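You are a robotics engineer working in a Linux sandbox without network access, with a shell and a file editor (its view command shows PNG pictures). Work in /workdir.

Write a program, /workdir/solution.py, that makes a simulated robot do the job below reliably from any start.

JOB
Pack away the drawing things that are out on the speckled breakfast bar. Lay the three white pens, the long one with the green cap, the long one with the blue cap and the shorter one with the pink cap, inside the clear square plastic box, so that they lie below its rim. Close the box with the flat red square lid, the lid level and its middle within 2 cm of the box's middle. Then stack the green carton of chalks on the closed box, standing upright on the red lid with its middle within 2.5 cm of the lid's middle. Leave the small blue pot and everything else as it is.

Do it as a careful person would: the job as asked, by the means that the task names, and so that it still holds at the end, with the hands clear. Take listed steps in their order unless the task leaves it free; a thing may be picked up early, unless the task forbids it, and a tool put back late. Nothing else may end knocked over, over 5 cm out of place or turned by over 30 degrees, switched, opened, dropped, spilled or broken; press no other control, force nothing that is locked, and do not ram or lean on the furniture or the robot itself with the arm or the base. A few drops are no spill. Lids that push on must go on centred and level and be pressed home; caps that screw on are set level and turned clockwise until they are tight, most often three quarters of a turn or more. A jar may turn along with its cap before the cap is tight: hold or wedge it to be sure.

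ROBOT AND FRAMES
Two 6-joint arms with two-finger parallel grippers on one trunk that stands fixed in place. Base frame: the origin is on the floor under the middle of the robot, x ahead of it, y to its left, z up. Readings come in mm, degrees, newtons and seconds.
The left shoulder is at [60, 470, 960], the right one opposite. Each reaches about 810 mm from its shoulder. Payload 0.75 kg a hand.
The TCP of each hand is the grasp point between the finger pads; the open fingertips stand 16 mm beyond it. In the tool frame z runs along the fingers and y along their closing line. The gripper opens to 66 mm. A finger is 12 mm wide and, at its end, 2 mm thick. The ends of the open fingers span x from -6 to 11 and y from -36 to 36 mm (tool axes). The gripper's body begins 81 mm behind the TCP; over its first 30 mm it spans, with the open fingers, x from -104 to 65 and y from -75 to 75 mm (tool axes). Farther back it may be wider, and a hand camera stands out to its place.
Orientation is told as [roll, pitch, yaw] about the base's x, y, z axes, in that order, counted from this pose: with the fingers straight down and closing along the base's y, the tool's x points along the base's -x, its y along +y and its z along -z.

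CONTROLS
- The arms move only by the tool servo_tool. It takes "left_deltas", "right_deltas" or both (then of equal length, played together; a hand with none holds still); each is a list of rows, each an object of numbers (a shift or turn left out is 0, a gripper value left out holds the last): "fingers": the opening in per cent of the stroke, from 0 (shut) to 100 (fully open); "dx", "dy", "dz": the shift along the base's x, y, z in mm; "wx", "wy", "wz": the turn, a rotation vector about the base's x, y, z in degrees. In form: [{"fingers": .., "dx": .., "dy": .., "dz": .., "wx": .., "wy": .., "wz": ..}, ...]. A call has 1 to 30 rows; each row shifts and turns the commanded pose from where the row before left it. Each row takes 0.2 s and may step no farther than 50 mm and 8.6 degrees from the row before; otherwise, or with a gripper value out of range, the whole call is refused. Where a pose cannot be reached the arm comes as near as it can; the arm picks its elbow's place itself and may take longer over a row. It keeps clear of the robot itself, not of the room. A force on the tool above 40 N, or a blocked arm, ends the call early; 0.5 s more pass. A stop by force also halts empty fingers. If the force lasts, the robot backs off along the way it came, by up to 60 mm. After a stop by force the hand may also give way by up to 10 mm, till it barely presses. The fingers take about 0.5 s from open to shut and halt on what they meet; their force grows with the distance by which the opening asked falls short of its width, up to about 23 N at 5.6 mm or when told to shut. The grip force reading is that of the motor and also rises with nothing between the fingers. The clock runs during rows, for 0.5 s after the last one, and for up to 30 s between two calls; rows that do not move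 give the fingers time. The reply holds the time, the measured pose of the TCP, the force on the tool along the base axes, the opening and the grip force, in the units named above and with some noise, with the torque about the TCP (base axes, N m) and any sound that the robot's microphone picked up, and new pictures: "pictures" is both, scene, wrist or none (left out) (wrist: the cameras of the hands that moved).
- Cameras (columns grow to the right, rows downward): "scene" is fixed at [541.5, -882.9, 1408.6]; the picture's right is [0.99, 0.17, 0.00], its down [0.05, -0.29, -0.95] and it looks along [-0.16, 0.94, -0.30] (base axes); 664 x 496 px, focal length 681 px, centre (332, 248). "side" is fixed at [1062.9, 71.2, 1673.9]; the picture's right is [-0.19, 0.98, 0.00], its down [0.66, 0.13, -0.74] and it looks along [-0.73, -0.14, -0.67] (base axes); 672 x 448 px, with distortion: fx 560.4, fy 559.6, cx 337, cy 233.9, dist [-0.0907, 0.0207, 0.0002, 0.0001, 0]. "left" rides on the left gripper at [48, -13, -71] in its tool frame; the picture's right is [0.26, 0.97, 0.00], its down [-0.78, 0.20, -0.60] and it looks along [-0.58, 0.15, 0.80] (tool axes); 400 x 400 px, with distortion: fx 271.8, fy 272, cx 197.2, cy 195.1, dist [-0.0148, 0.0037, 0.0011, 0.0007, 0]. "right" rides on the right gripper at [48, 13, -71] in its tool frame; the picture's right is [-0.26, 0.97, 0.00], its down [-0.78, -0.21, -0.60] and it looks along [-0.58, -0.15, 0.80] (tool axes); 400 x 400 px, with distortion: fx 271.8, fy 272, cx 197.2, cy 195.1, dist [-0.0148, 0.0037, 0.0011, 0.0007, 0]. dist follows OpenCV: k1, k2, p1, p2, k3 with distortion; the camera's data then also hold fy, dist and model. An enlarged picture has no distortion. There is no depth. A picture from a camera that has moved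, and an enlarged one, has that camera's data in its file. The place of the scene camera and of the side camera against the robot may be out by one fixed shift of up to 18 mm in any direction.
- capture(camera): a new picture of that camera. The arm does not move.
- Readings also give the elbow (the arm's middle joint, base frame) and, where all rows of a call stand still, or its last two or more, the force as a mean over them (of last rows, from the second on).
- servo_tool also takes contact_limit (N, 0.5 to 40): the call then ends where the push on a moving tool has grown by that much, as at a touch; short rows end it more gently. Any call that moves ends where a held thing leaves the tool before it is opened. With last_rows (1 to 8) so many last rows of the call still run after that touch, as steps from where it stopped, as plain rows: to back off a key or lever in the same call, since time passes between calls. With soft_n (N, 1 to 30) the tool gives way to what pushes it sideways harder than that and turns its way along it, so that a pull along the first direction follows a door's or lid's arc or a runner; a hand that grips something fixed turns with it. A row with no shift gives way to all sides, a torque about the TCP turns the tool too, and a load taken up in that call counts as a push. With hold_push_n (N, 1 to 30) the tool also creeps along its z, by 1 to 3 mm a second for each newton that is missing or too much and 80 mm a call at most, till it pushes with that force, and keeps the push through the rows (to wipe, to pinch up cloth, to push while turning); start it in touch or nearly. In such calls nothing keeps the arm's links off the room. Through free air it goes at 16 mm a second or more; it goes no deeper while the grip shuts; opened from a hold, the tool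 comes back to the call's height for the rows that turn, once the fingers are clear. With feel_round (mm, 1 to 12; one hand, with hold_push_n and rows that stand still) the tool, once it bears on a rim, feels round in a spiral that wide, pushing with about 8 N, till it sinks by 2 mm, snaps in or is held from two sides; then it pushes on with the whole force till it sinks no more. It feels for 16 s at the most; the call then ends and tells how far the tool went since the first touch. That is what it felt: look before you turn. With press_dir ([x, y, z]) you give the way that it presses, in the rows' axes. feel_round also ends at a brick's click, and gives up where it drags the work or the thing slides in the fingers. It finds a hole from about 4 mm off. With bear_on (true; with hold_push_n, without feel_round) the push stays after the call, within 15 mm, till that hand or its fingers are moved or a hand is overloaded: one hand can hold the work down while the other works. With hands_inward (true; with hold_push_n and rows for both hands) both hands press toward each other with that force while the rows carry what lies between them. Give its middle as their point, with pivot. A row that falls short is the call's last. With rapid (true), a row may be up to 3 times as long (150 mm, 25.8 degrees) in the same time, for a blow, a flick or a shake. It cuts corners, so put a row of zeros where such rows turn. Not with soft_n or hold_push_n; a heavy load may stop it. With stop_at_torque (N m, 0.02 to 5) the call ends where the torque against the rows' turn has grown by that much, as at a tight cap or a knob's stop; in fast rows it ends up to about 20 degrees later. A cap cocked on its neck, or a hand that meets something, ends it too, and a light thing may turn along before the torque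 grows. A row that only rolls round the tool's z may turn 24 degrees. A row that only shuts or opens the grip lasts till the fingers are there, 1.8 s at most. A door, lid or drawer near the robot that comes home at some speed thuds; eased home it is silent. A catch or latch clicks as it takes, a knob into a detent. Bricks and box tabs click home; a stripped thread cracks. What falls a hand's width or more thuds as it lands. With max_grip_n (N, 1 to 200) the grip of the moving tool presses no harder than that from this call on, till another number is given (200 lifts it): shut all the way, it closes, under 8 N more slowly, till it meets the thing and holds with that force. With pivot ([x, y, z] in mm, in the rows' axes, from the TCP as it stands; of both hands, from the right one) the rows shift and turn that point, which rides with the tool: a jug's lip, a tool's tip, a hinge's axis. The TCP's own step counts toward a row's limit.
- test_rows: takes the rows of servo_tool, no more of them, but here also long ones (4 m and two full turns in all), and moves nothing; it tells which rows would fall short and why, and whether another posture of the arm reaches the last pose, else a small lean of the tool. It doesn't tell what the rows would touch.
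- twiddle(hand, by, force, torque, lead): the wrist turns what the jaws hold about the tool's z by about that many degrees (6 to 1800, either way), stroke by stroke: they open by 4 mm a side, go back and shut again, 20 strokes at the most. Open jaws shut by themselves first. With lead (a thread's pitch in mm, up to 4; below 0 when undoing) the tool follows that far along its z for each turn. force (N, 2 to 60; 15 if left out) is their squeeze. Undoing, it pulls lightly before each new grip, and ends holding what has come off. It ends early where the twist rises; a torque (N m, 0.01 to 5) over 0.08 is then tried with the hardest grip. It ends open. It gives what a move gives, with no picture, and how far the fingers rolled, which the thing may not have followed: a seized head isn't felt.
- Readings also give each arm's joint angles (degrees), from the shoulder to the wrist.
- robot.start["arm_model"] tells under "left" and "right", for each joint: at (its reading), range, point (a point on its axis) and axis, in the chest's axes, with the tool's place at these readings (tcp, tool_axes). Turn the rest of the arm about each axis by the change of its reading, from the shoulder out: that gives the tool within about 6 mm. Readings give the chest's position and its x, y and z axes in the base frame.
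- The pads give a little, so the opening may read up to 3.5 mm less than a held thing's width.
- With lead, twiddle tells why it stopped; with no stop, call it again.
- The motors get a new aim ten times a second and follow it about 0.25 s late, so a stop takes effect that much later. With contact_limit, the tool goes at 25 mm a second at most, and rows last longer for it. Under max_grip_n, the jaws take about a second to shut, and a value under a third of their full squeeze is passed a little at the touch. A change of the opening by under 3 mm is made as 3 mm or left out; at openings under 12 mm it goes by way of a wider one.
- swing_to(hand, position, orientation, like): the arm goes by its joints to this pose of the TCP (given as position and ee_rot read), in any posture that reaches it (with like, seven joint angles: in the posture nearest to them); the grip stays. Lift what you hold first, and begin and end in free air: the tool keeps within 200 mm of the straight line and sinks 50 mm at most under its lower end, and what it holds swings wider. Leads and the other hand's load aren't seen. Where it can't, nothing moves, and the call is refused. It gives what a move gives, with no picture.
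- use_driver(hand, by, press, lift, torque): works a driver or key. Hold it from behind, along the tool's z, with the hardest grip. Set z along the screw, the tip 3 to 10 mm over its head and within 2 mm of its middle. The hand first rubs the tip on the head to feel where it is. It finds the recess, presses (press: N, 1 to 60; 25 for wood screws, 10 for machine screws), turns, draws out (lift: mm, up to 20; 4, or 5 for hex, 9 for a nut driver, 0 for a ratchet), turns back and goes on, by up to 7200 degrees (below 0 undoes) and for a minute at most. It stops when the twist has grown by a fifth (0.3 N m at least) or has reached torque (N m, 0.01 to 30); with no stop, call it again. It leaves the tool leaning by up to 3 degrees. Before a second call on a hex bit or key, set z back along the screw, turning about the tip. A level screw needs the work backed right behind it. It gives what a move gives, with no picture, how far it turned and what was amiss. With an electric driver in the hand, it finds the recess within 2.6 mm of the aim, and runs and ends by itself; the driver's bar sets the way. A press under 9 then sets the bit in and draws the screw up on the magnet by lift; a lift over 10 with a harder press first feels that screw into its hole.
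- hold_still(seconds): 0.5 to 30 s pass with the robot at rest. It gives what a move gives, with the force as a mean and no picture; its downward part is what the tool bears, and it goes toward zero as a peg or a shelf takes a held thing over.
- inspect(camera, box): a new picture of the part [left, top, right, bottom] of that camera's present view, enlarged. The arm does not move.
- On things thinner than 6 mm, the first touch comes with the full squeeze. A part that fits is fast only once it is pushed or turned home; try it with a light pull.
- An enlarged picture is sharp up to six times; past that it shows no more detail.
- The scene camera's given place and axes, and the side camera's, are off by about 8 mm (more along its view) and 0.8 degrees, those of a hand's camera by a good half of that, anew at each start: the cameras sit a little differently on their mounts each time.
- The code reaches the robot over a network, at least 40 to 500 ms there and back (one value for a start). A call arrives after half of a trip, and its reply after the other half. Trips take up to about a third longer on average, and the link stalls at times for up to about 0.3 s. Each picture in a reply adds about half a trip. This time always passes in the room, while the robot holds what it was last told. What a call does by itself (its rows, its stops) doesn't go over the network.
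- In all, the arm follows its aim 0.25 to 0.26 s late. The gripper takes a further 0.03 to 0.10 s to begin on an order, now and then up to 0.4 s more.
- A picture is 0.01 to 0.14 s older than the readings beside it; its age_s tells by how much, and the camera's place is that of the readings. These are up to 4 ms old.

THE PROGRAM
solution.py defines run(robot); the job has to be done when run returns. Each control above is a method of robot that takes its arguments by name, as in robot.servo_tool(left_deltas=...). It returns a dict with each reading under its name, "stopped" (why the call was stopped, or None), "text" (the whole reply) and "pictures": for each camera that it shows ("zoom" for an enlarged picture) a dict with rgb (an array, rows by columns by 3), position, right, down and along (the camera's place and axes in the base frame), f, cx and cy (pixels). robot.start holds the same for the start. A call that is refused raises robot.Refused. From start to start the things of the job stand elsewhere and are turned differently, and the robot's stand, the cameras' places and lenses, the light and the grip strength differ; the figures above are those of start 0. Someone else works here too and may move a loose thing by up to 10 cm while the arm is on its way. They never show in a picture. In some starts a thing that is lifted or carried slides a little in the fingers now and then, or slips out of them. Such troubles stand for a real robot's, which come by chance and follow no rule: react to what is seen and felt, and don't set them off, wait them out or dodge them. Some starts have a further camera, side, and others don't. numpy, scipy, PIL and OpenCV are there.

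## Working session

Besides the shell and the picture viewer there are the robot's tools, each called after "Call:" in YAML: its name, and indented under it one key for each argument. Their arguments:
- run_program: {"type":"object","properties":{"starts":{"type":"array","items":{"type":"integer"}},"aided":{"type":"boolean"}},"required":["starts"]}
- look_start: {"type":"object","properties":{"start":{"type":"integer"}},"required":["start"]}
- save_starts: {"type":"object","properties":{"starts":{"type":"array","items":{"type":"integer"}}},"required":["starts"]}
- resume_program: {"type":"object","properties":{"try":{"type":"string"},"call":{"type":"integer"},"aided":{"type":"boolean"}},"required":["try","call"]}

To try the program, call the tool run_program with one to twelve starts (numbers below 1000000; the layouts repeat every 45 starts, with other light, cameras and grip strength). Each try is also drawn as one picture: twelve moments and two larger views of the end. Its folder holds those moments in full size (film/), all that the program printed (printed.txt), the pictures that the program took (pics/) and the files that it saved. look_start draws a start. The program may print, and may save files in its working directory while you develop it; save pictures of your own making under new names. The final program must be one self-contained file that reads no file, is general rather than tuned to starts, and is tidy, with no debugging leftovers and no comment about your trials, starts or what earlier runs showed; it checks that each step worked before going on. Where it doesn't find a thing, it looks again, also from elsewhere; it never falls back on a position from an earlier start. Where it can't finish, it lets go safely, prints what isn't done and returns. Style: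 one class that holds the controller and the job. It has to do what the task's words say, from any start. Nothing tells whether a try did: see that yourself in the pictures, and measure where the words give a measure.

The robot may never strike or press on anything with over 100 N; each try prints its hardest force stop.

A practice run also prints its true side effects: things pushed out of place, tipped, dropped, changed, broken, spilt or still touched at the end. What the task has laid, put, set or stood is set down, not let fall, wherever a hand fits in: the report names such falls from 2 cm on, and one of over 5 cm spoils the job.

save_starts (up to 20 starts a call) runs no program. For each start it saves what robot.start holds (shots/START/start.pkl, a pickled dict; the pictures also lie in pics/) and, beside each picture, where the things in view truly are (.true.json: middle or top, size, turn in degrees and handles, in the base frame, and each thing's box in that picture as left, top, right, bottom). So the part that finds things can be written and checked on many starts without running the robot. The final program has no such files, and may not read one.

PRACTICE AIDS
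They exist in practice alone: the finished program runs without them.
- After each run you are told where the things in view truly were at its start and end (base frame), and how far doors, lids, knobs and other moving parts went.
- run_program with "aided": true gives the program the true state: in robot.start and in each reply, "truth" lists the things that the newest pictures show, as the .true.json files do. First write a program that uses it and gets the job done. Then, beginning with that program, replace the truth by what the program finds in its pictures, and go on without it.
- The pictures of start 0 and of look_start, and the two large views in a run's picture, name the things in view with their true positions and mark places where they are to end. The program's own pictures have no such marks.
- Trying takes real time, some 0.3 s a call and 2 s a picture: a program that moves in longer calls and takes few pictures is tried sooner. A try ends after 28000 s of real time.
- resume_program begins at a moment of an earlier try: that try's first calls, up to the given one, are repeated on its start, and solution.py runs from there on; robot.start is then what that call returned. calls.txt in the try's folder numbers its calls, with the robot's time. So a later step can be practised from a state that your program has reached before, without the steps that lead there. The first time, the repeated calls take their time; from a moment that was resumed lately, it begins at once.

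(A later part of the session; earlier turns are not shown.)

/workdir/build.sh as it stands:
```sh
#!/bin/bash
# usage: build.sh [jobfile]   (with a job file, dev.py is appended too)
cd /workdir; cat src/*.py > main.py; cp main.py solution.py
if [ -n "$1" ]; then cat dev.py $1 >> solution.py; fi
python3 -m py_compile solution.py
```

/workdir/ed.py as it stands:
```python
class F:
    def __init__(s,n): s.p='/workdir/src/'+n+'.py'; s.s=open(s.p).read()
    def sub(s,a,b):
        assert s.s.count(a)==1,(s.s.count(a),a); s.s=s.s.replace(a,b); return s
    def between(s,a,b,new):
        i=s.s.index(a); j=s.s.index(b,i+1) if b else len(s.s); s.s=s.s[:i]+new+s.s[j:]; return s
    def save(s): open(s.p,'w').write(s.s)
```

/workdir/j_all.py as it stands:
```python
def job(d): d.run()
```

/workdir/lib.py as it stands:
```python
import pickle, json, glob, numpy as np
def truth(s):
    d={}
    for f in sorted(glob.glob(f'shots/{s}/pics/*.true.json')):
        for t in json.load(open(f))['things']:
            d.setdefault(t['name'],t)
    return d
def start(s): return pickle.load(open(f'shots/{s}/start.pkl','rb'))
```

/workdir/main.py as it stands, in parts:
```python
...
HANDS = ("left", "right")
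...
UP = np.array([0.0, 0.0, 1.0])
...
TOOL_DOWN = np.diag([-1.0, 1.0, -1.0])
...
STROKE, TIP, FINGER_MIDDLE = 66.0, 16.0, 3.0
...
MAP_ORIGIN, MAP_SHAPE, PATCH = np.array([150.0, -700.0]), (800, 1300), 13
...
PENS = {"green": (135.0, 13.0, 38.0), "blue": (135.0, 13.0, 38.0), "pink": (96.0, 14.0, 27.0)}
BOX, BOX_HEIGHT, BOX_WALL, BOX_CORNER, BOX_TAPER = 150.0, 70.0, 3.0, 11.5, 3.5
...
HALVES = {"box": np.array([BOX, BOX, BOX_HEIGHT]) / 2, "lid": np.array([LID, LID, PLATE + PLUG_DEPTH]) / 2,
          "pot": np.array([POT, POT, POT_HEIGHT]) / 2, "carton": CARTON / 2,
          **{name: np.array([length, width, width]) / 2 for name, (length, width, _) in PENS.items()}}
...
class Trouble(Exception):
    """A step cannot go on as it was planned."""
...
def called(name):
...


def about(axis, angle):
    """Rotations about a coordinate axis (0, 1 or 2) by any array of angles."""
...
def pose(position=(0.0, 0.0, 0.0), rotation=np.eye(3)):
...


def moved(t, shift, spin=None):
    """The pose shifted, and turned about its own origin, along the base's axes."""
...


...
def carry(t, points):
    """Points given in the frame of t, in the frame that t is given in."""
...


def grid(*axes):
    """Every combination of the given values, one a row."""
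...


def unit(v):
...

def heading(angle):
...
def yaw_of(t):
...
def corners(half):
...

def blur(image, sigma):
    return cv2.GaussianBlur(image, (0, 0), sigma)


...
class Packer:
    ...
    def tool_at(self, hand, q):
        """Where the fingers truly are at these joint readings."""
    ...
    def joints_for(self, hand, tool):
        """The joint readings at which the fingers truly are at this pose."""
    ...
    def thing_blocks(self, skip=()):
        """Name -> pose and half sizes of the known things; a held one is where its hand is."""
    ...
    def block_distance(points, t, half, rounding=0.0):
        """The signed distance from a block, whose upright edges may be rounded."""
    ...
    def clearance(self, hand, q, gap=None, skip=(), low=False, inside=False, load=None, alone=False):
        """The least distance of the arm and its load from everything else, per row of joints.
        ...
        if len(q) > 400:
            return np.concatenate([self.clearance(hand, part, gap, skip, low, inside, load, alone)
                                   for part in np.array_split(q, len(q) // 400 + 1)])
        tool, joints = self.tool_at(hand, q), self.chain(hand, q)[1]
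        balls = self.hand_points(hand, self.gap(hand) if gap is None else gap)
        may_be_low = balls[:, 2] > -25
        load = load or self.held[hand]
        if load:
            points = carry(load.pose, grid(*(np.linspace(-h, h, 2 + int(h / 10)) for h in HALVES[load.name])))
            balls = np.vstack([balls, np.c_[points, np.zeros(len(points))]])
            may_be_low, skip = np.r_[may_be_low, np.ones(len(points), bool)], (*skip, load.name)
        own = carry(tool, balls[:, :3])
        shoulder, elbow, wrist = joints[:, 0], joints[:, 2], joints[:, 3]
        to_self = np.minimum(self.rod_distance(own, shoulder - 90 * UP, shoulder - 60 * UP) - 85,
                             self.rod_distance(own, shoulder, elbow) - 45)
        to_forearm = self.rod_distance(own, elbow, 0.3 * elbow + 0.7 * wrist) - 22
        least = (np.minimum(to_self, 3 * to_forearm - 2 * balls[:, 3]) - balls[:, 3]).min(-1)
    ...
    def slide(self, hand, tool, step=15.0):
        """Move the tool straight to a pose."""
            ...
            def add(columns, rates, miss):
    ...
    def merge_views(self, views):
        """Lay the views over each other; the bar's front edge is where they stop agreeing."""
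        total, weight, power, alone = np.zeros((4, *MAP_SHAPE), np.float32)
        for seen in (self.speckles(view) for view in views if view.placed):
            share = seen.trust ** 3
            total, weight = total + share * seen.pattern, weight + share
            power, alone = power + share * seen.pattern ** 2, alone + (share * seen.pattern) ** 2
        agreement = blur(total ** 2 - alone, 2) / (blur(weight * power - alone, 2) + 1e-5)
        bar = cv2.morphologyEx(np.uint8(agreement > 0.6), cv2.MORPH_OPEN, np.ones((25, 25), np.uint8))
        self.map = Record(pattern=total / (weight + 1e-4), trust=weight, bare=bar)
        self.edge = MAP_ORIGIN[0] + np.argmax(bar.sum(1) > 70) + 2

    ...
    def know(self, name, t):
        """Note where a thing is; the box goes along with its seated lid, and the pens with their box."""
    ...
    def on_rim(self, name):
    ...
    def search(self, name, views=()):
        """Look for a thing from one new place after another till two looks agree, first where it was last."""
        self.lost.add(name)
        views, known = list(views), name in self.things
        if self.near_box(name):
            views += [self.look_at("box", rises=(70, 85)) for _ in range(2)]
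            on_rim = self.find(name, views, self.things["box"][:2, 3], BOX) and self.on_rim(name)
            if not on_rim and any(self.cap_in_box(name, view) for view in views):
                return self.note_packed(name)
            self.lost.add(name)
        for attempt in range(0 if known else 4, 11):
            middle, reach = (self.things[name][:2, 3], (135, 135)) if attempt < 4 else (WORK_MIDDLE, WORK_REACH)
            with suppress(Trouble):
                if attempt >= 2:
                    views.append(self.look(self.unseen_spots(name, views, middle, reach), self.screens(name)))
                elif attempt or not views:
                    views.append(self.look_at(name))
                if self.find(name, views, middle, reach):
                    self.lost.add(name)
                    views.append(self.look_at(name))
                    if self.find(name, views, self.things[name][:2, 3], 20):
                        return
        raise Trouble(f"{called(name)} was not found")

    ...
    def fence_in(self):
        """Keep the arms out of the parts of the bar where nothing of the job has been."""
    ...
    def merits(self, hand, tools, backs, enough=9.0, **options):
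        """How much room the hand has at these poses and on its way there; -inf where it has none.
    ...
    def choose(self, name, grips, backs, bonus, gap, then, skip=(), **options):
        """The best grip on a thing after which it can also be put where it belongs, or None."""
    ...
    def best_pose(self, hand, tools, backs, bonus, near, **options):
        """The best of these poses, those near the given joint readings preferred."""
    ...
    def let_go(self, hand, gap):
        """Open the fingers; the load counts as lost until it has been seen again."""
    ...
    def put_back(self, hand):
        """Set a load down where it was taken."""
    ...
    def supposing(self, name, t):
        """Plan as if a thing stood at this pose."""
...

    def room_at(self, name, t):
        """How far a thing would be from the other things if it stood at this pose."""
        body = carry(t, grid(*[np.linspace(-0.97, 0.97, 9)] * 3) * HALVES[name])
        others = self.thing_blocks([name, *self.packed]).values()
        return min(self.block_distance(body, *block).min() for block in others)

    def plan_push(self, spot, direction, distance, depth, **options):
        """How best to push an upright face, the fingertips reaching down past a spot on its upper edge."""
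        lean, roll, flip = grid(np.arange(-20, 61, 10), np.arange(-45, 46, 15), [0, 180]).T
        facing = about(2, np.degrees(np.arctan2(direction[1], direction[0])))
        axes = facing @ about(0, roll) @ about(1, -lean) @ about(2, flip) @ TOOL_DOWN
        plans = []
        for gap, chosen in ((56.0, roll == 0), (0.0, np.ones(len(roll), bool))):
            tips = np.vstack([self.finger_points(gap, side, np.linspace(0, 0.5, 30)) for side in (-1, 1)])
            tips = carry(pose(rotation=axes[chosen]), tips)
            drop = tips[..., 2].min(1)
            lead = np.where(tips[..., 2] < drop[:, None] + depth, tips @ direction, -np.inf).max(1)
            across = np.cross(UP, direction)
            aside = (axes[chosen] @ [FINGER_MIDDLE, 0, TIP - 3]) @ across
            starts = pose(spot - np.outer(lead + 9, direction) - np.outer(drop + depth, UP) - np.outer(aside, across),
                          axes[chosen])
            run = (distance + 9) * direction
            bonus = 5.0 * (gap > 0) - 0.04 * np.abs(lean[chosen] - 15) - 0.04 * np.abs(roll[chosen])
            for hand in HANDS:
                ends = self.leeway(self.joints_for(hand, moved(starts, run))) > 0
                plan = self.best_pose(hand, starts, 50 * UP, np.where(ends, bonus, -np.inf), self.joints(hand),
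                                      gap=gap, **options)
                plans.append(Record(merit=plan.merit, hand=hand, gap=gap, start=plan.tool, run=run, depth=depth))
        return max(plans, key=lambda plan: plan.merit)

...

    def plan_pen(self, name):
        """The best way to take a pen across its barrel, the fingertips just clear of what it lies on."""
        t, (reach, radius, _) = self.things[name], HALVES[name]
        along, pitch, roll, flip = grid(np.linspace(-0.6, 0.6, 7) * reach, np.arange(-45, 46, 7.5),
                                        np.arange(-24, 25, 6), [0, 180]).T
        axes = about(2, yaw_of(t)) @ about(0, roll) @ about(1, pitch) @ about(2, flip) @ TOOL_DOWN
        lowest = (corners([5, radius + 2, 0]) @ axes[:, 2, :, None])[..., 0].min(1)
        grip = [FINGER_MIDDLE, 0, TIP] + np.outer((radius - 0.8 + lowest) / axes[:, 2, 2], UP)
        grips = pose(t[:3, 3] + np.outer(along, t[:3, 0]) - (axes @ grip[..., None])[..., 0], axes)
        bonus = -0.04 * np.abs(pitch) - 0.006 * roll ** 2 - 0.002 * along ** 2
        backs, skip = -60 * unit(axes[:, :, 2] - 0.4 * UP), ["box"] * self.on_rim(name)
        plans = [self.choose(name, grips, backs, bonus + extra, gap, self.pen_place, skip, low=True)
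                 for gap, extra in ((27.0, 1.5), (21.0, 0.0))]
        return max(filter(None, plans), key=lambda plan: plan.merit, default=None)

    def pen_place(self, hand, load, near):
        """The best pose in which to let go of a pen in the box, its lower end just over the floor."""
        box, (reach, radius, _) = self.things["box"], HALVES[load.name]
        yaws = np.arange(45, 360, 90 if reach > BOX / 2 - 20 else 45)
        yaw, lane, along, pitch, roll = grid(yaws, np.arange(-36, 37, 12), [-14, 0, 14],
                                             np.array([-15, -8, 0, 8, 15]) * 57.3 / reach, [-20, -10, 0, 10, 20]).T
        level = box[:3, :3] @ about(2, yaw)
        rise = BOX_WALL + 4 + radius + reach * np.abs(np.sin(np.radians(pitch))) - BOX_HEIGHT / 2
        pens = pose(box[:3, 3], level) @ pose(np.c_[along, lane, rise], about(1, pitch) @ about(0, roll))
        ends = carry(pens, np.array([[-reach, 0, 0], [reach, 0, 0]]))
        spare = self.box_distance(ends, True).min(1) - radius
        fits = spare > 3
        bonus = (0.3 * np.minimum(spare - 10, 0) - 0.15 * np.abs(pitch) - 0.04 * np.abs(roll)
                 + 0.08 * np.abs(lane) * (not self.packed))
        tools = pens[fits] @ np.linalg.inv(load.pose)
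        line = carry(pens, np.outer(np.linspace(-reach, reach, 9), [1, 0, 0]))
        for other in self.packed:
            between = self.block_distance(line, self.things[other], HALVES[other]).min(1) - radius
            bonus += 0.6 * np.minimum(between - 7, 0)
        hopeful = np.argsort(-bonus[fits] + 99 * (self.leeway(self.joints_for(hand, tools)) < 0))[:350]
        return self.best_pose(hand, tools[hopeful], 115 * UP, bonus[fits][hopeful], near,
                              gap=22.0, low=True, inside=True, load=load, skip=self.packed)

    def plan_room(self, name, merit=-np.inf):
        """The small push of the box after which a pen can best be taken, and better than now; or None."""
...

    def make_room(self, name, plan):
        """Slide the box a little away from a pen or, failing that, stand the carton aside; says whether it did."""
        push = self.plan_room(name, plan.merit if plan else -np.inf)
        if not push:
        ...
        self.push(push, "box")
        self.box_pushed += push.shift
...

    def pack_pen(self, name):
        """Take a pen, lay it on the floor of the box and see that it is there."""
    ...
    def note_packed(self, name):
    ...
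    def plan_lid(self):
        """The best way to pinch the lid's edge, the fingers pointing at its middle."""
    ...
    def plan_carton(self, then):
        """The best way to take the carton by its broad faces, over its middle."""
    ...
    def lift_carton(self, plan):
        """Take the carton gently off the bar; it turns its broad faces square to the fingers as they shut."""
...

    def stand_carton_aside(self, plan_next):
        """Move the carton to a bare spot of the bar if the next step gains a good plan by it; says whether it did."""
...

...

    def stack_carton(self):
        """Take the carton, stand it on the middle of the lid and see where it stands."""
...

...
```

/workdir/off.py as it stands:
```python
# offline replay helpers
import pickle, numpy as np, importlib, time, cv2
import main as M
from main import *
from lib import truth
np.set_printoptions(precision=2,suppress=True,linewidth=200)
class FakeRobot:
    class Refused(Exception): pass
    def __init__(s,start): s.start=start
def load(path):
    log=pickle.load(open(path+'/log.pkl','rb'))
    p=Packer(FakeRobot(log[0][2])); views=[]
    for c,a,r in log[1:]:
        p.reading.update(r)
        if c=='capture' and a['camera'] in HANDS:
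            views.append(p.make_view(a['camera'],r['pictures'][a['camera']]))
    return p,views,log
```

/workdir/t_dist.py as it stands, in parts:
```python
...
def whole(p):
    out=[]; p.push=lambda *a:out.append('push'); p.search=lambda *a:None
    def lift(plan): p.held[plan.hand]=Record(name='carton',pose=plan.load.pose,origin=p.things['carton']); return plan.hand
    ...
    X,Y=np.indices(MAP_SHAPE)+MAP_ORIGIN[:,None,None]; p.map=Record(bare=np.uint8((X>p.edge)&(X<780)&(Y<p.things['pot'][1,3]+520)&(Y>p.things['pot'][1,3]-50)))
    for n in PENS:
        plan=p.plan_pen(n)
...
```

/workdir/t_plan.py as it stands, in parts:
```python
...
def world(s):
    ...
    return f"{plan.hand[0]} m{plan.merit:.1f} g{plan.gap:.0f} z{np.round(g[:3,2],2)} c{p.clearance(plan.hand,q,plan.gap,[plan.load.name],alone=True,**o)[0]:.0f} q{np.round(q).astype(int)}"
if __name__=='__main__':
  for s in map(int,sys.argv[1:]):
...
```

```bash
cd /workdir; python3 sv.py runs/021_start57 48 49 50 27; grep -v "settle" runs/021_start57/dev.txt | sed -n '/pack_pen green/,/pack_pen blue/p' | cut -c1-170 | sed -n '8,75p'
```

```text
[39 t100 w263]      know green [ 368.6 -223.2  916.5] yaw 0.8 tilt 0.0 [-1.3  0.3  0.  -0.   0.  -0.1]
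[39 t100 w264]     < review True
[40 t101 w266]    gap right 27.0 -> 27.0 0.0
[42 t103 w272]    snap right #17 True [-0.   0.  -0.1 -0.  -0.1 -0.1] q [ 42   3 105  -6  69  43]
[42 t103 w272]    > review green
[42 t103 w272]    < review TROUBLE not seen where expected: the green pen
[42 t103 w272]   < take TROUBLE not seen where expected: the green pen
[42 t103 w272]  < pack_pen TROUBLE not seen where expected: the green pen
[43 t104 w276]  > search green
[46 t114 w300]   gap right 66.0 -> 65.9 0.0
[47 t114 w301]   snap right #18 True [-0.1  0.2 -0.3  0.1 -0.  -0. ] q [  55   -9   92  -35   63 -125]
[49 t117 w308]   snap right #19 True [-0.1  0.3  0.3  0.2 -0.  -0. ] q [  52   13   55  -26   87 -146]
[49 t117 w309]   > cap_in_box green
[49 t117 w309]   < cap_in_box False
[49 t117 w309]   > cap_in_box green
[49 t117 w309]   < cap_in_box False
[49 t117 w310]   know green [ 392.  -275.   916.5] yaw 1.2 tilt 0.0 [ 23.4 -51.8  -0.    0.    0.    0.4]
[51 t123 w323]   snap right #20 True [ 0.5 -0.1 -0.1  0.1 -0.1 -0. ] q [ 74  20  89 -61 114 -75]
[51 t123 w323]   know green [ 392.1 -275.7  916.5] yaw 0.6 tilt 0.0 [ 0.2 -0.7  0.  -0.   0.  -0.5]
[51 t123 w323]  > pack_pen green
[51 t123 w323]   > plan_pen green
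[51 t123 w324]   < plan_pen merit 11.5 right
[51 t123 w324]   > take
[52 t131 w340]    > verify green right
[53 t131 w342]     snap right #21 True [-0.  -0.1 -0.8  0.1 -0.3 -0.1] q [ 42 -11 120 -19  58  49]
[53 t131 w342]     > review green
[53 t131 w342]      know green [ 388.9 -275.3  916.5] yaw 1.0 tilt 0.0 [-3.3  0.3  0.  -0.   0.   0.3]
[53 t131 w342]     < review True
[54 t132 w345]    gap right 27.0 -> 27.0 0.0
[56 t134 w350]    snap right #22 True [-0.1  0.  -1.1 -0.  -0.2 -0.1] q [ 41 -10 122 -19  54  49]
[56 t134 w350]    > review green
[56 t134 w350]     know green [ 388.7 -275.2  916.5] yaw 1.0 tilt 0.0 [-0.2  0.1  0.  -0.   0.   0. ]
[56 t134 w350]    < review True
[59 t137 w357]    snap right #23 True [ 0.2  0.  -1.1  0.1 -0.2 -0.1] q [ 41  -7 124 -20  51  51]
[59 t137 w357]    > review green
[59 t137 w357]     know green [ 391.7 -275.1  916.5] yaw 1.1 tilt 0.0 [3.  0.1 0.  0.  0.  0.1]
[59 t137 w357]    < review True
[61 t140 w365]    gap right 0 -> 11.3 33.2
[64 t148 w394]   > oversee right box 2
[66 t152 w406]    snap left #24 True [-0.3  0.8 -1.1  0.1 -0.2  0. ] q [ 74  22  37 -12 101  23]
[66 t152 w406]    > watch right 2.5
[66 t152 w406]     in hand green [0. 0. 0. 0. 0. 0.]
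[66 t152 w406]    < watch False
[69 t162 w436]    snap left #25 True [ 0.7  0.6 -1.5  0.1  0.   0.1] q [  82   40   47  -67   67 -159]
[69 t162 w436]    > watch right 3.0
[69 t162 w436]     in hand green [-1.2 -0.2 -2.4  0.1 -2.1  0.1]
[69 t162 w436]    < watch True
[69 t162 w436]    > review box
[69 t162 w436]    < review True
[69 t162 w436]   < oversee True
[71 t164 w449]   snap left #26 True [ 0.9  0.6 -1.1  0.1  0.1  0.1] q [  82   40   47  -67   67 -159]
[71 t164 w449]   > review
[71 t164 w449]   < review False
[74 t170 w469]   gap right 22 -> 22.4 0.0
[76 t176 w487]   gap right 66.0 -> 65.6 0.0
[77 t176 w488]   snap right #27 True [-0.   0.4  0.6  0.  -0.2 -0.1] q [42 26 52 -1 95 -4]
[77 t176 w488]   > cap_in_box green
[77 t176 w488]   < cap_in_box True
[77 t176 w488]   know green [ 458.4 -103.9  919.5] yaw 46.4 tilt 0.0 [  0.    0.  -20.8   7.9  -7.4  -0. ]
[77 t176 w488]  > pack_pen blue
```

View /workdir/v/sv.png

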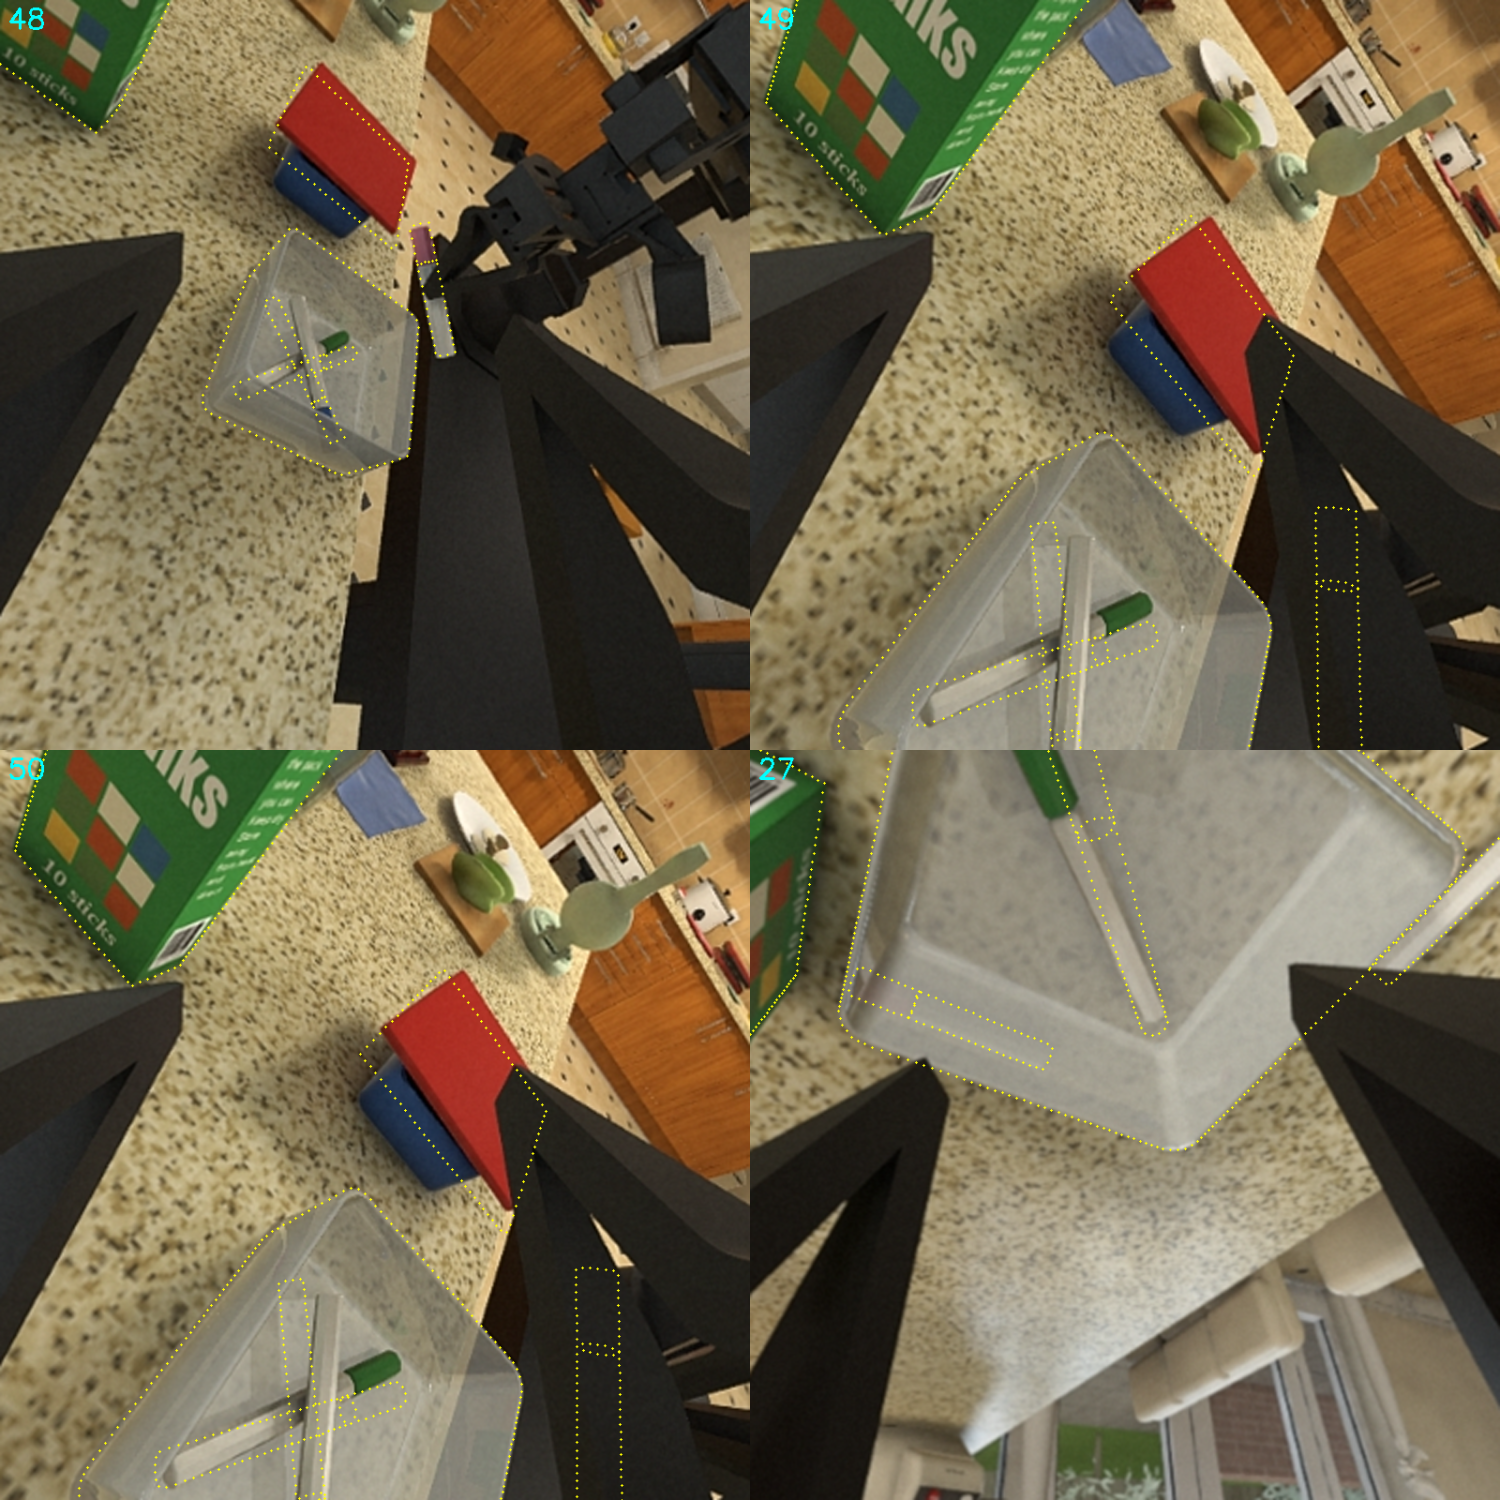

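```bash
cd /workdir
cat > t_pen.py <<'E'
# one pen is displaced as the someone does it; can it be planned?
from t_plan import *
def surface(n,t): return carry(t,grid(*[np.linspace(-h,h,2+int(h/5)) for h in HALVES[n]]))
def stub(p,out):
    p.push=lambda *a:out.append('push'); p.search=lambda *a:None
    X,Y=np.indices(MAP_SHAPE)+MAP_ORIGIN[:,None,None]; p.map=Record(bare=np.uint8((X>p.edge)&(X<780)&(Y<p.things['pot'][1,3]+500)&(Y>p.things['pot'][1,3]-50)))
    def take(plan,*a): p.held[plan.hand]=Record(name=plan.load.name,pose=plan.load.pose,origin=p.things[plan.load.name],plan=plan); return plan.hand
    def put(hand): l=p.held[hand]; out.append('aside %s %s'%(l.name,np.round(l.origin[:2,3]-p.things[l.name][:2,3]))); p.things[l.name]=l.origin; p.held[hand]=None; p.fence_in()
    p.lift_carton=p.lift_pen=take; p.put_back=put
def case(k):
    rng=np.random.default_rng(k); s=k%30; p=world(s); i=(k//30+k)%3; n=list(PENS)[i]
    for m,yaw in zip(list(PENS)[:i],(45,135)): p.things[m]=p.things['box']@pose(rotation=about(2,yaw)); p.note_packed(m)
    while True:
        d=rng.uniform(45,90)*heading(rng.uniform(0,360)); t=moved(p.things[n],d)
        if t[0,3]>p.edge+45 and min(p.block_distance(surface(n,t),u,HALVES[o],BOX_CORNER*(o=='box')).min() for o,u in p.things.items() if o!=n)>4: break
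    p.things[n]=t; p.fence_in(); return p,s,n,d
def solve(p,n):
    out=[]; stub(p,out)
    for _ in range(5):
        plan=p.plan_pen(n)
        if not ((not plan or plan.merit<3) and p.make_room(n,plan)): break
    return out+['%.0f'%plan.merit if plan else 'NONE']
if __name__=='__main__':
    ks=range(int(sys.argv[1]),int(sys.argv[2])) if sys.argv[1]!='k' else map(int,sys.argv[2:])
    for k in ks:
        p,s,n,d=case(k); t=time.time(); print(k,s,n,np.round(d[:2]),', '.join(solve(p,n)),'(%.0fs)'%(time.time()-t),flush=True)
E
export OMP_NUM_THREADS=1 OPENBLAS_NUM_THREADS=1; timeout 570 python3 t_pen.py 0 270 > v/pa.txt 2>&1 & timeout 570 python3 t_pen.py 270 540 > v/pb.txt 2>&1; wait; wc -l v/p?.txt; grep -h "NONE\|aside" v/p?.txt; grep -c push v/p?.txt; grep -h "\] -\|, -\|\] [012] \|, [012] " v/p?.txt
```

```text
  270 v/pa.txt
  270 v/pb.txt
  540 total
18 18 green [ 66. -55.] NONE (4s)
35 5 green [ 82. -29.] NONE (1s)
72 12 pink [83.  3.] aside carton [  0. 280.], 7 (14s)
183 3 green [ 72. -50.] NONE (2s)
220 10 pink [ 74. -42.] aside carton [ 0. 40.], 9 (3s)
326 26 green [ 76. -36.] NONE (1s)
337 7 green [ 69. -40.] NONE (3s)
360 0 green [ 65. -58.] NONE (6s)
363 3 green [ 73. -48.] NONE (2s)
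366 6 green [ 68. -46.] NONE (1s)
375 15 green [ 75. -44.] NONE (2s)
381 21 green [ 76. -28.] NONE (1s)
407 17 green [ 74. -25.] NONE (3s)
455 5 pink [63. -1.] aside carton [40.  0.], 7 (3s)
468 18 green [ 68. -44.] NONE (3s)
506 26 green [ 70. -38.] NONE (1s)
v/pa.txt:25
v/pb.txt:28
9 9 green [ 67. -39.] -9 (1s)
12 12 green [ 63. -59.] -9 (3s)
34 4 pink [ 31. -33.] push, 1 (3s)
52 22 pink [68.  3.] 2 (2s)
53 23 green [ 55. -24.] 0 (2s)
108 18 green [ 52. -41.] 2 (4s)
114 24 green [49. 61.] 2 (2s)
122 2 green [16. 60.] 1 (1s)
137 17 green [ 64. -48.] -9 (4s)
198 18 green [ 65. -47.] -8 (2s)
314 14 green [ 56. -46.] -3 (2s)
340 10 green [ 62. -36.] -6 (1s)
342 12 pink [38. 34.] push, 2 (1s)
462 12 green [ 50. -59.] -1 (4s)
473 23 pink [-69.  40.] -1 (0s)
474 24 green [ 56. -38.] -1 (2s)
509 29 green [ 58. -21.] push, 2 (4s)
522 12 pink [18. 88.] push, -2 (7s)
529 19 green [ 61. -28.] -3 (3s)
```

```bash
cd /workdir; cat > t_wide.py <<'E'
from t_pen import *
def wide(self,name,P,A,R):
    t, (reach, radius, _) = self.things[name], HALVES[name]
    along, pitch, roll, flip = grid(np.linspace(-A, A, 9) * reach, np.arange(-P, P+1, 7.5), np.arange(-R, R+1, 6), [0, 180]).T
    axes = about(2, yaw_of(t)) @ about(0, roll) @ about(1, pitch) @ about(2, flip) @ TOOL_DOWN
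    lowest = (corners([5, radius + 2, 0]) @ axes[:, 2, :, None])[..., 0].min(1)
    grip = [FINGER_MIDDLE, 0, TIP] + np.outer((radius - 0.8 + lowest) / axes[:, 2, 2], UP)
    grips = pose(t[:3, 3] + np.outer(along, t[:3, 0]) - (axes @ grip[..., None])[..., 0], axes)
    bonus = -0.04 * np.abs(pitch) - 0.006 * roll ** 2 - 0.001 * along ** 2
    backs = -60 * unit(axes[:, :, 2] - 0.4 * UP)
    best=None
    for hand in HANDS:
        m=bonus+self.merits(hand,grips,backs,gap=21.,skip=[name],low=True); k=m.argmax()
        if best is None or m[k]>best[0]: best=(round(m[k],1),hand[0],round(along[k]),pitch[k],roll[k],flip[k],round(self.clearance(hand,self.joints_for(hand,grips[k]),21.,[name],low=True,alone=True)[0],1))
    return ' '.join(map(str,best))
for k in map(int,sys.argv[1:]):
    p,s,n,d=case(k); print(k,s,np.round(d[:2]),'|',wide(p,n,45,.6,24),'|',wide(p,n,45,.88,24),'|',wide(p,n,60,.88,24),'|',wide(p,n,60,.88,36),flush=True)
E
export OMP_NUM_THREADS=1 OPENBLAS_NUM_THREADS=1; python3 t_wide.py 18 35 183 326 337 360 363 9 12 53 > v/wa.txt & python3 t_wide.py 366 375 381 407 468 506 137 198 314 340 > v/wb.txt; wait; cat v/w[ab].txt
```

```text
18 18 [ 66. -55.] | 0.6 r -40 -45.0 0.0 180.0 1.1 | 7.1 r -59 -37.5 0.0 0.0 10.4 | 7.8 r -45 -52.5 0.0 180.0 9.3 | 7.8 r -45 -52.5 0.0 180.0 9.3
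35 5 [ 82. -29.] | -2.4 r -40 -45.0 -24.0 180.0 1.4 | 1.8 r -59 -45.0 12.0 180.0 5.1 | 5.9 r -59 -52.5 6.0 180.0 9.3 | 5.9 r -59 -52.5 6.0 180.0 9.3
183 3 [ 72. -50.] | -inf l -40 -45.0 -24.0 0.0 -2.7 | 6.6 r -59 -45.0 0.0 0.0 10.0 | 6.8 r -45 -60.0 0.0 0.0 8.4 | 6.8 r -45 -60.0 0.0 0.0 8.4
326 26 [ 76. -36.] | -inf l -40 -45.0 -24.0 0.0 34.6 | 6.1 r -59 -45.0 6.0 180.0 8.7 | 6.2 r -59 -52.5 0.0 0.0 11.7 | 6.2 r -59 -52.5 0.0 0.0 11.7
337 7 [ 69. -40.] | -inf l -40 -45.0 -24.0 0.0 -1.2 | 7.0 r -59 -37.5 6.0 180.0 9.1 | 7.6 r -45 -60.0 0.0 0.0 9.3 | 7.6 r -45 -60.0 0.0 0.0 9.3
360 0 [ 65. -58.] | 1.7 l -40 -45.0 0.0 180.0 2.1 | 7.2 l -59 -37.5 0.0 0.0 11.3 | 7.9 r -45 -52.5 0.0 180.0 10.1 | 7.9 r -45 -52.5 0.0 180.0 10.1
363 3 [ 73. -48.] | -inf l -40 -45.0 -24.0 0.0 -2.4 | 6.6 r -59 -45.0 0.0 180.0 10.2 | 6.6 r -59 -45.0 0.0 180.0 10.2 | 6.6 r -59 -45.0 0.0 180.0 10.2
9 9 [ 67. -39.] | 0.5 r -40 -45.0 12.0 180.0 1.9 | 7.1 r -59 -37.5 0.0 0.0 9.5 | 7.5 r -45 -52.5 6.0 180.0 10.0 | 7.5 r -45 -52.5 6.0 180.0 10.0
12 12 [ 63. -59.] | 2.5 r -40 -45.0 0.0 180.0 3.1 | 7.4 r -59 -30.0 6.0 180.0 9.0 | 7.7 r -45 -52.5 0.0 0.0 9.9 | 7.7 r -45 -52.5 0.0 0.0 9.9
53 23 [ 55. -24.] | 8.7 l -40 -45.0 0.0 180.0 10.3 | 8.5 r -45 -37.5 -6.0 0.0 9.4 | 8.6 r -30 -60.0 0.0 0.0 9.3 | 8.6 r -30 -60.0 0.0 0.0 9.3
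366 6 [ 68. -46.] | -inf l -40 -45.0 -24.0 0.0 29.6 | 7.1 r -59 -37.5 0.0 180.0 9.4 | 7.4 r -45 -60.0 0.0 0.0 9.3 | 7.4 r -45 -60.0 0.0 0.0 9.3
375 15 [ 75. -44.] | -inf l -40 -45.0 -24.0 0.0 21.8 | 6.5 r -59 -45.0 -6.0 180.0 9.1 | 6.5 r -59 -45.0 -6.0 180.0 9.1 | 6.5 r -59 -45.0 -6.0 180.0 9.1
381 21 [ 76. -28.] | -1.0 r -40 -45.0 -24.0 0.0 2.8 | 5.8 r -59 -45.0 -12.0 180.0 9.6 | 6.2 r -59 -52.5 0.0 0.0 11.4 | 6.2 r -59 -52.5 0.0 0.0 11.4
407 17 [ 74. -25.] | -inf l -40 -45.0 -24.0 0.0 -16.4 | 6.8 r -59 -45.0 0.0 180.0 9.8 | 6.9 r -45 -60.0 6.0 0.0 8.6 | 6.9 r -45 -60.0 6.0 0.0 8.6
468 18 [ 68. -44.] | -inf l -40 -45.0 -24.0 0.0 15.0 | 7.1 r -59 -37.5 0.0 180.0 9.9 | 7.4 r -45 -60.0 0.0 0.0 9.3 | 7.4 r -45 -60.0 0.0 0.0 9.3
506 26 [ 70. -38.] | -1.5 r -40 -45.0 18.0 180.0 1.7 | 6.7 r -59 -45.0 0.0 0.0 11.8 | 7.4 r -45 -60.0 0.0 0.0 9.3 | 7.4 r -45 -60.0 0.0 0.0 9.3
137 17 [ 64. -48.] | 2.4 l -40 -45.0 0.0 180.0 2.8 | 7.2 l -59 -37.5 0.0 0.0 12.0 | 7.9 r -45 -52.5 0.0 0.0 9.2 | 7.9 r -45 -52.5 0.0 0.0 9.2
198 18 [ 65. -47.] | 1.6 r -40 -45.0 6.0 180.0 2.4 | 7.1 r -59 -37.5 0.0 0.0 10.8 | 7.8 r -45 -52.5 0.0 180.0 9.7 | 7.8 r -45 -52.5 0.0 180.0 9.7
314 14 [ 56. -46.] | 8.3 r -40 -45.0 -6.0 180.0 9.0 | 8.2 r -45 -45.0 0.0 0.0 11.1 | 8.5 r -30 -60.0 0.0 0.0 9.2 | 8.5 r -30 -60.0 0.0 0.0 9.2
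340 10 [ 62. -36.] | 4.6 r -40 -45.0 18.0 180.0 7.1 | 7.5 r -59 -30.0 0.0 180.0 9.4 | 7.8 r -45 -52.5 0.0 0.0 10.6 | 7.8 r -45 -52.5 0.0 0.0 10.6
```

```bash
cd /workdir; python3 - <<'E'
from ed import F
F('a_head').sub('''def blur(image, sigma):''','''def body_points(name):
    """Points all through a thing, in its own frame."""
    return grid(*(np.linspace(-h, h, 2 + int(h / 10)) for h in HALVES[name]))


def blur(image, sigma):''').save()
F('b_kin').sub("carry(load.pose, grid(*(np.linspace(-h, h, 2 + int(h / 10)) for h in HALVES[load.name])))","carry(load.pose, body_points(load.name))").save()
F('c_map').sub("trust=weight, bare=bar)","trust=weight, rim=cv2.convexHull(cv2.findNonZero(bar)))").save()
f=F('d_find')
f.sub('''        """Look for a thing from one new place after another till two looks agree, first where it was last."""
        self.lost.add(name)
        views, known = list(views), name in self.things
''','''        """Look for a thing from one new place after another till two looks agree, first where it was last.

        If the free hand alone does not find it there, the other sets its load down for the next search.
        """
        self.lost.add(name)
        views, known, loaded = list(views), name in self.things, [hand for hand in HANDS if self.held[hand]]
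''').sub("range(0 if known else 4, 11):","range(0 if known else 4, 4 if loaded else 11):")
f.sub('''        raise Trouble(f"{called(name)} was not found")''','''        for hand in loaded:
            self.put_back(hand)
        raise Trouble(f"{called(name)} was not found")''').save()
f=F('e_job')
f.between('    def room_at(self, name, t):','    def plan_push(','''    def room_at(self, name, t):
        """How far a thing would be from the other things at this pose, or at each of several."""
        body, others = carry(t, 0.97 * body_points(name)), self.thing_blocks([name, *self.packed]).values()
        return np.min([self.block_distance(body, *block).min(-1) for block in others], 0)

    def better_spots(self, name, step, room, plan_next):
        """The shifts, shortest first, that take a thing to a free spot of the bar and give a good next plan."""
        shifts = grid(np.arange(-6, 7), np.arange(-8, 9), [0]) * step
        for shift in sorted(shifts, key=np.linalg.norm):
            spot = moved(self.things[name], shift)
            on_bar = cv2.pointPolygonTest(self.map.rim, tuple(spot[:2, 3] - MAP_ORIGIN)[::-1], True) > 45
            if on_bar and self.room_at(name, spot) > room:
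                with self.supposing(name, spot):
                    plan = plan_next()
                if plan and plan.merit > 5:
                    yield shift

''')
f.between('    def plan_pen(self, name):','    def pen_place(','''    def pen_grips(self, name, outmost, steepest):
        """Grips across a pen's barrel, the fingertips just clear of what it lies on; their ways and bonuses."""
        t, (reach, radius, _) = self.things[name], HALVES[name]
        along, pitch, roll, flip = grid(np.linspace(-outmost, outmost, 7) * reach,
                                        np.arange(-steepest, steepest + 1, 7.5), np.arange(-24, 25, 6), [0, 180]).T
        axes = about(2, yaw_of(t)) @ about(0, roll) @ about(1, pitch) @ about(2, flip) @ TOOL_DOWN
        lowest = (corners([5, radius + 2, 0]) @ axes[:, 2, :, None])[..., 0].min(1)
        grip = [FINGER_MIDDLE, 0, TIP] + np.outer((radius - 0.8 + lowest) / axes[:, 2, 2], UP)
        grips = pose(t[:3, 3] + np.outer(along, t[:3, 0]) - (axes @ grip[..., None])[..., 0], axes)
        bonus = -0.04 * np.abs(pitch) - 0.006 * roll ** 2 - 0.002 * along ** 2
        return grips, -60 * unit(axes[:, :, 2] - 0.4 * UP), bonus

    def plan_pen(self, name):
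        """The best way to take a pen, lift it past everything and lay it in the box."""
        grips, backs, bonus = self.pen_grips(name, 0.6, 45)
        lifted = moved(self.things[name], np.linspace(0.2, 1, 5)[:, None, None] * backs)
        bonus[self.room_at(name, lifted).min(0) < 3] = -np.inf
        plans = [self.choose(name, grips, backs, bonus + extra, gap, self.pen_place, ["box"] * self.on_rim(name),
                             low=True) for gap, extra in ((27.0, 1.5), (21.0, 0.0))]
        return max(filter(None, plans), key=lambda plan: plan.merit, default=None)

''')
f.between('    def make_room(self, name, plan):','    def pack_pen(','''    def draw_out(self, name):
        """Draw a pen along the bar, by its end if need be, to where it can be taken well; says whether it did."""
        def drawn(hand, load, near):
            tool = self.tool_at(hand, near[None])
            leaving = self.merits(hand, moved(tool, shift), 60 * UP, gap=21.0, skip=[name], low=True)
            return self.best_pose(hand, tool, shift, np.minimum(leaving - 9, 0), near, gap=13.0, load=load, low=True)

        grips = self.pen_grips(name, 0.85, 60)
        if not self.choose(name, *grips, 21.0, lambda *_: Record(merit=0.0), low=True):
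            return False
        for shift in self.better_spots(name, 20, 15, lambda: self.plan_pen(name)):
            plan = self.choose(name, *grips, 21.0, drawn, low=True)
            if plan:
                hand = self.take(plan, (7, 18))
                tool = moved(self.tool(hand), shift + 3 * UP)
                self.way_out[hand] = None
                self.slide(hand, tool, 8)
                self.way_out[hand] = moved(tool, 60 * UP)
                self.let_go(hand, plan.gap)
                return True
        return False

    def make_room(self, name, plan):
        """Push the box a little away from a pen, else move the pen or the carton; says whether it did."""
        push = self.plan_room(name, plan.merit if plan else -np.inf)
        if not push:
            stuck = not plan or plan.merit < 0
            return stuck and (self.draw_out(name) or self.stand_carton_aside(name))
        self.push(push, "box")
        self.box_pushed += push.shift
        self.know("box", moved(self.things["box"], push.shift))
        self.search("box")
        return True

''')
f.save()
g=F('g_carton')
g.between('    def stand_carton_aside(','    def stack_carton(','''    def stand_carton_aside(self, pen):
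        """Stand the carton elsewhere on the bar if it bars the way to a pen; says whether it did."""
        def plan_next():
            return self.plan_lid() and (self.plan_pen(pen) or self.plan_room(pen))

        def set_down(hand, load, near):
            tool = moved(self.tool_at(hand, near[None]), shift)
            return self.best_pose(hand, tool, 30 * UP, 0.0, near, gap=62.0, load=load, low=True)

        with self.supposing("carton", moved(self.things["carton"], 1000 * UP)):
            if not plan_next():
                return False
        for shift in self.better_spots("carton", 40, 45, plan_next):
            plan = self.plan_carton(set_down)
            if plan and plan.merit > 3:
                hand = self.lift_carton(plan)
                self.held[hand].origin = moved(self.held[hand].origin, shift)
                self.put_back(hand)
                return True
        return False

''').save()
s=open('t_pen.py').read()
a=s.index('def stub'); b=s.index('def case')
s=s[:a]+'''def stub(p,out):
    p.push=lambda *a:out.append('push'); p.search=lambda *a:None; ly=p.things['pot'][1,3]
    p.map=Record(rim=np.int32((np.array([[p.edge,ly-150],[800,ly-50],[700,ly+500],[p.edge,ly+500]])-MAP_ORIGIN)[:,::-1])[:,None])
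    T={}
    def take(plan,*a):
        n=plan.load.name; p.held[plan.hand]=Record(name=n,pose=plan.load.pose,origin=p.things[n],plan=plan); T[plan.hand]=p.things[n]@np.linalg.inv(plan.load.pose); out.append('take%.0f'%plan.merit); return plan.hand
    def put(hand,t=None):
        l=p.held[hand]; t=l.origin if t is None else t; out.append('aside %s %s'%(l.name,np.round(t[:2,3]-p.things[l.name][:2,3]))); p.things[l.name]=t; p.held[hand]=None; T.clear(); p.fence_in()
    tool=p.tool; p.tool=lambda h:T[h] if h in T else tool(h); p.slide=lambda h,t,*a:T.update({h:t})
    p.let_go=lambda h,g:put(h,moved(T[h]@p.held[h].pose,-3*UP))
    p.lift_carton=p.take=take; p.put_back=put
'''+s[b:]
open('t_pen.py','w').write(s)
s=open('t_dist.py').read()
a=s.index("    out=[]; p.push"); b=s.index("    for n in PENS:")
s=s[:a]+"    from t_pen import stub\n    out=[]; stub(p,out)\n"+s[b:]
open('t_dist.py','w').write(s)
E
./build.sh j_all.py; export OMP_NUM_THREADS=1 OPENBLAS_NUM_THREADS=1;  timeout 570 python3 t_pen.py 0 270 > v/pa.txt 2>&1 & timeout 570 python3 t_pen.py 270 540 > v/pb.txt 2>&1; wait; wc -l v/p?.txt; grep -h "NONE\|aside\|Error" v/p?.txt; grep -c push v/p?.txt; grep -h "\] -[0-9]* (\|, -\|\] [012] \|, [012] " v/p?.txt
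```

```text
  240 v/pa.txt
  203 v/pb.txt
  443 total
9 9 green [ 67. -39.] take4, aside green [-20.  20.], 7 (7s)
12 12 green [ 63. -59.] take5, aside green [-40.  20.], 11 (3s)
18 18 green [ 66. -55.] take5, aside green [-40.  20.], 10 (8s)
35 5 green [ 82. -29.] take-0, aside green [ 0. 20.], 11 (5s)
38 8 green [ 27. -48.] take8, aside green [-0. 20.], 11 (5s)
72 12 pink [83.  3.] take15, aside carton [200.   0.], 6 (14s)
108 18 green [ 52. -41.] push, take7, aside green [-20.   0.], 6 (10s)
125 5 green [  9. -49.] take11, aside green [ 0. 20.], 13 (11s)
134 14 green [ 17. -56.] take7, aside green [ 0. 20.], 11 (7s)
137 17 green [ 64. -48.] take4, aside green [-20.  20.], 8 (8s)
169 19 green [  5. -58.] take11, aside green [-0. 20.], 12 (6s)
183 3 green [ 72. -50.] take-0, aside green [ 0. 40.], 7 (5s)
189 9 green [ 31. -58.] take7, aside green [ 0. 20.], 10 (4s)
198 18 green [ 65. -47.] take4, aside green [-20.  20.], 6 (8s)
220 10 pink [ 74. -42.] take15, aside carton [ 0. 40.], 9 (4s)
233 23 green [ 47. -40.] take8, aside green [-20.   0.], 6 (8s)
270 0 green [ 33. -53.] take8, aside green [-0. 20.], 9 (6s)
273 3 green [ 20. -50.] take7, aside green [ 0. 20.], 12 (5s)
282 12 green [  2. -50.] take11, aside green [ 0. 20.], 13 (5s)
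305 5 green [  6. -49.] take11, aside green [-0. 20.], 13 (4s)
308 8 green [  7. -50.] take10, aside green [ 0. 20.], 13 (4s)
311 11 green [ 14. -49.] take10, aside green [ 0. 20.], 12 (7s)
314 14 green [ 56. -46.] take6, aside green [-20.  20.], 10 (7s)
317 17 green [ 31. -49.] take8, aside green [ 0. 20.], 10 (6s)
323 23 green [ 29. -49.] take9, aside green [ 0. 20.], 11 (4s)
326 26 green [ 76. -36.] take1, aside green [ 0. 20.], 6 (4s)
337 7 green [ 69. -40.] take4, aside green [-20.  20.], 6 (9s)
340 10 green [ 62. -36.] take4, aside green [-20.   0.], 6 (5s)
343 13 green [ 22. -47.] take9, aside green [ 0. 20.], 12 (6s)
349 19 green [  6. -57.] take11, aside green [ 0. 20.], 12 (5s)
360 0 green [ 65. -58.] take6, aside green [-40.  20.], 9 (12s)
363 3 green [ 73. -48.] take-1, aside green [ 0. 40.], 7 (12s)
366 6 green [ 68. -46.] take4, aside green [-20.  20.], 6 (10s)
372 12 green [ 46. -53.] take8, aside green [-20.  20.], 11 (5s)
375 15 green [ 75. -44.] take3, aside green [ 0. 40.], 8 (8s)
381 21 green [ 76. -28.] take3, aside green [ 0. 20.], 9 (5s)
387 27 green [ 34. -56.] take6, aside green [ 0. 20.], 8 (5s)
407 17 green [ 74. -25.] take3, aside green [-20.  20.], 5 (9s)
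410 20 green [ 48. -45.] take8, aside green [-20.   0.], 6 (7s)
416 26 green [  7. -50.] take11, aside green [-0. 20.], 13 (4s)
421 1 green [ 30. -49.] take8, aside green [ 0. 20.], 11 (4s)
424 4 green [ 15. -55.] take6, aside green [ 0. 20.], 11 (5s)
430 10 green [ 21. -47.] take7, aside green [ 0. 20.], 11 (5s)
433 13 green [ 17. -53.] take8, aside green [ 0. 20.], 12 (4s)
439 19 green [ 42. -54.] take5, aside green [ 0. 20.], 8 (6s)
453 3 green [ 41. -51.] take5, aside green [ 0. 20.], 8 (5s)
455 5 pink [63. -1.] NONE (26s)
456 6 green [  2. -51.] take11, aside green [ 0. 20.], 13 (4s)
462 12 green [ 50. -59.] take6, aside green [-20.  20.], 8 (5s)
465 15 green [  5. -53.] take11, aside green [ 0. 20.], 13 (5s)
468 18 green [ 68. -44.] take4, aside green [-20.  20.], 6 (7s)
v/pa.txt:26
v/pb.txt:20
34 4 pink [ 31. -33.] push, 1 (4s)
52 22 pink [68.  3.] 2 (3s)
53 23 green [ 55. -24.] 0 (2s)
114 24 green [49. 61.] 2 (2s)
122 2 green [16. 60.] 1 (1s)
342 12 pink [38. 34.] push, 2 (1s)
415 25 pink [ -9. -79.] 1 (5s)
459 9 green [ 52. -30.] 2 (2s)
```

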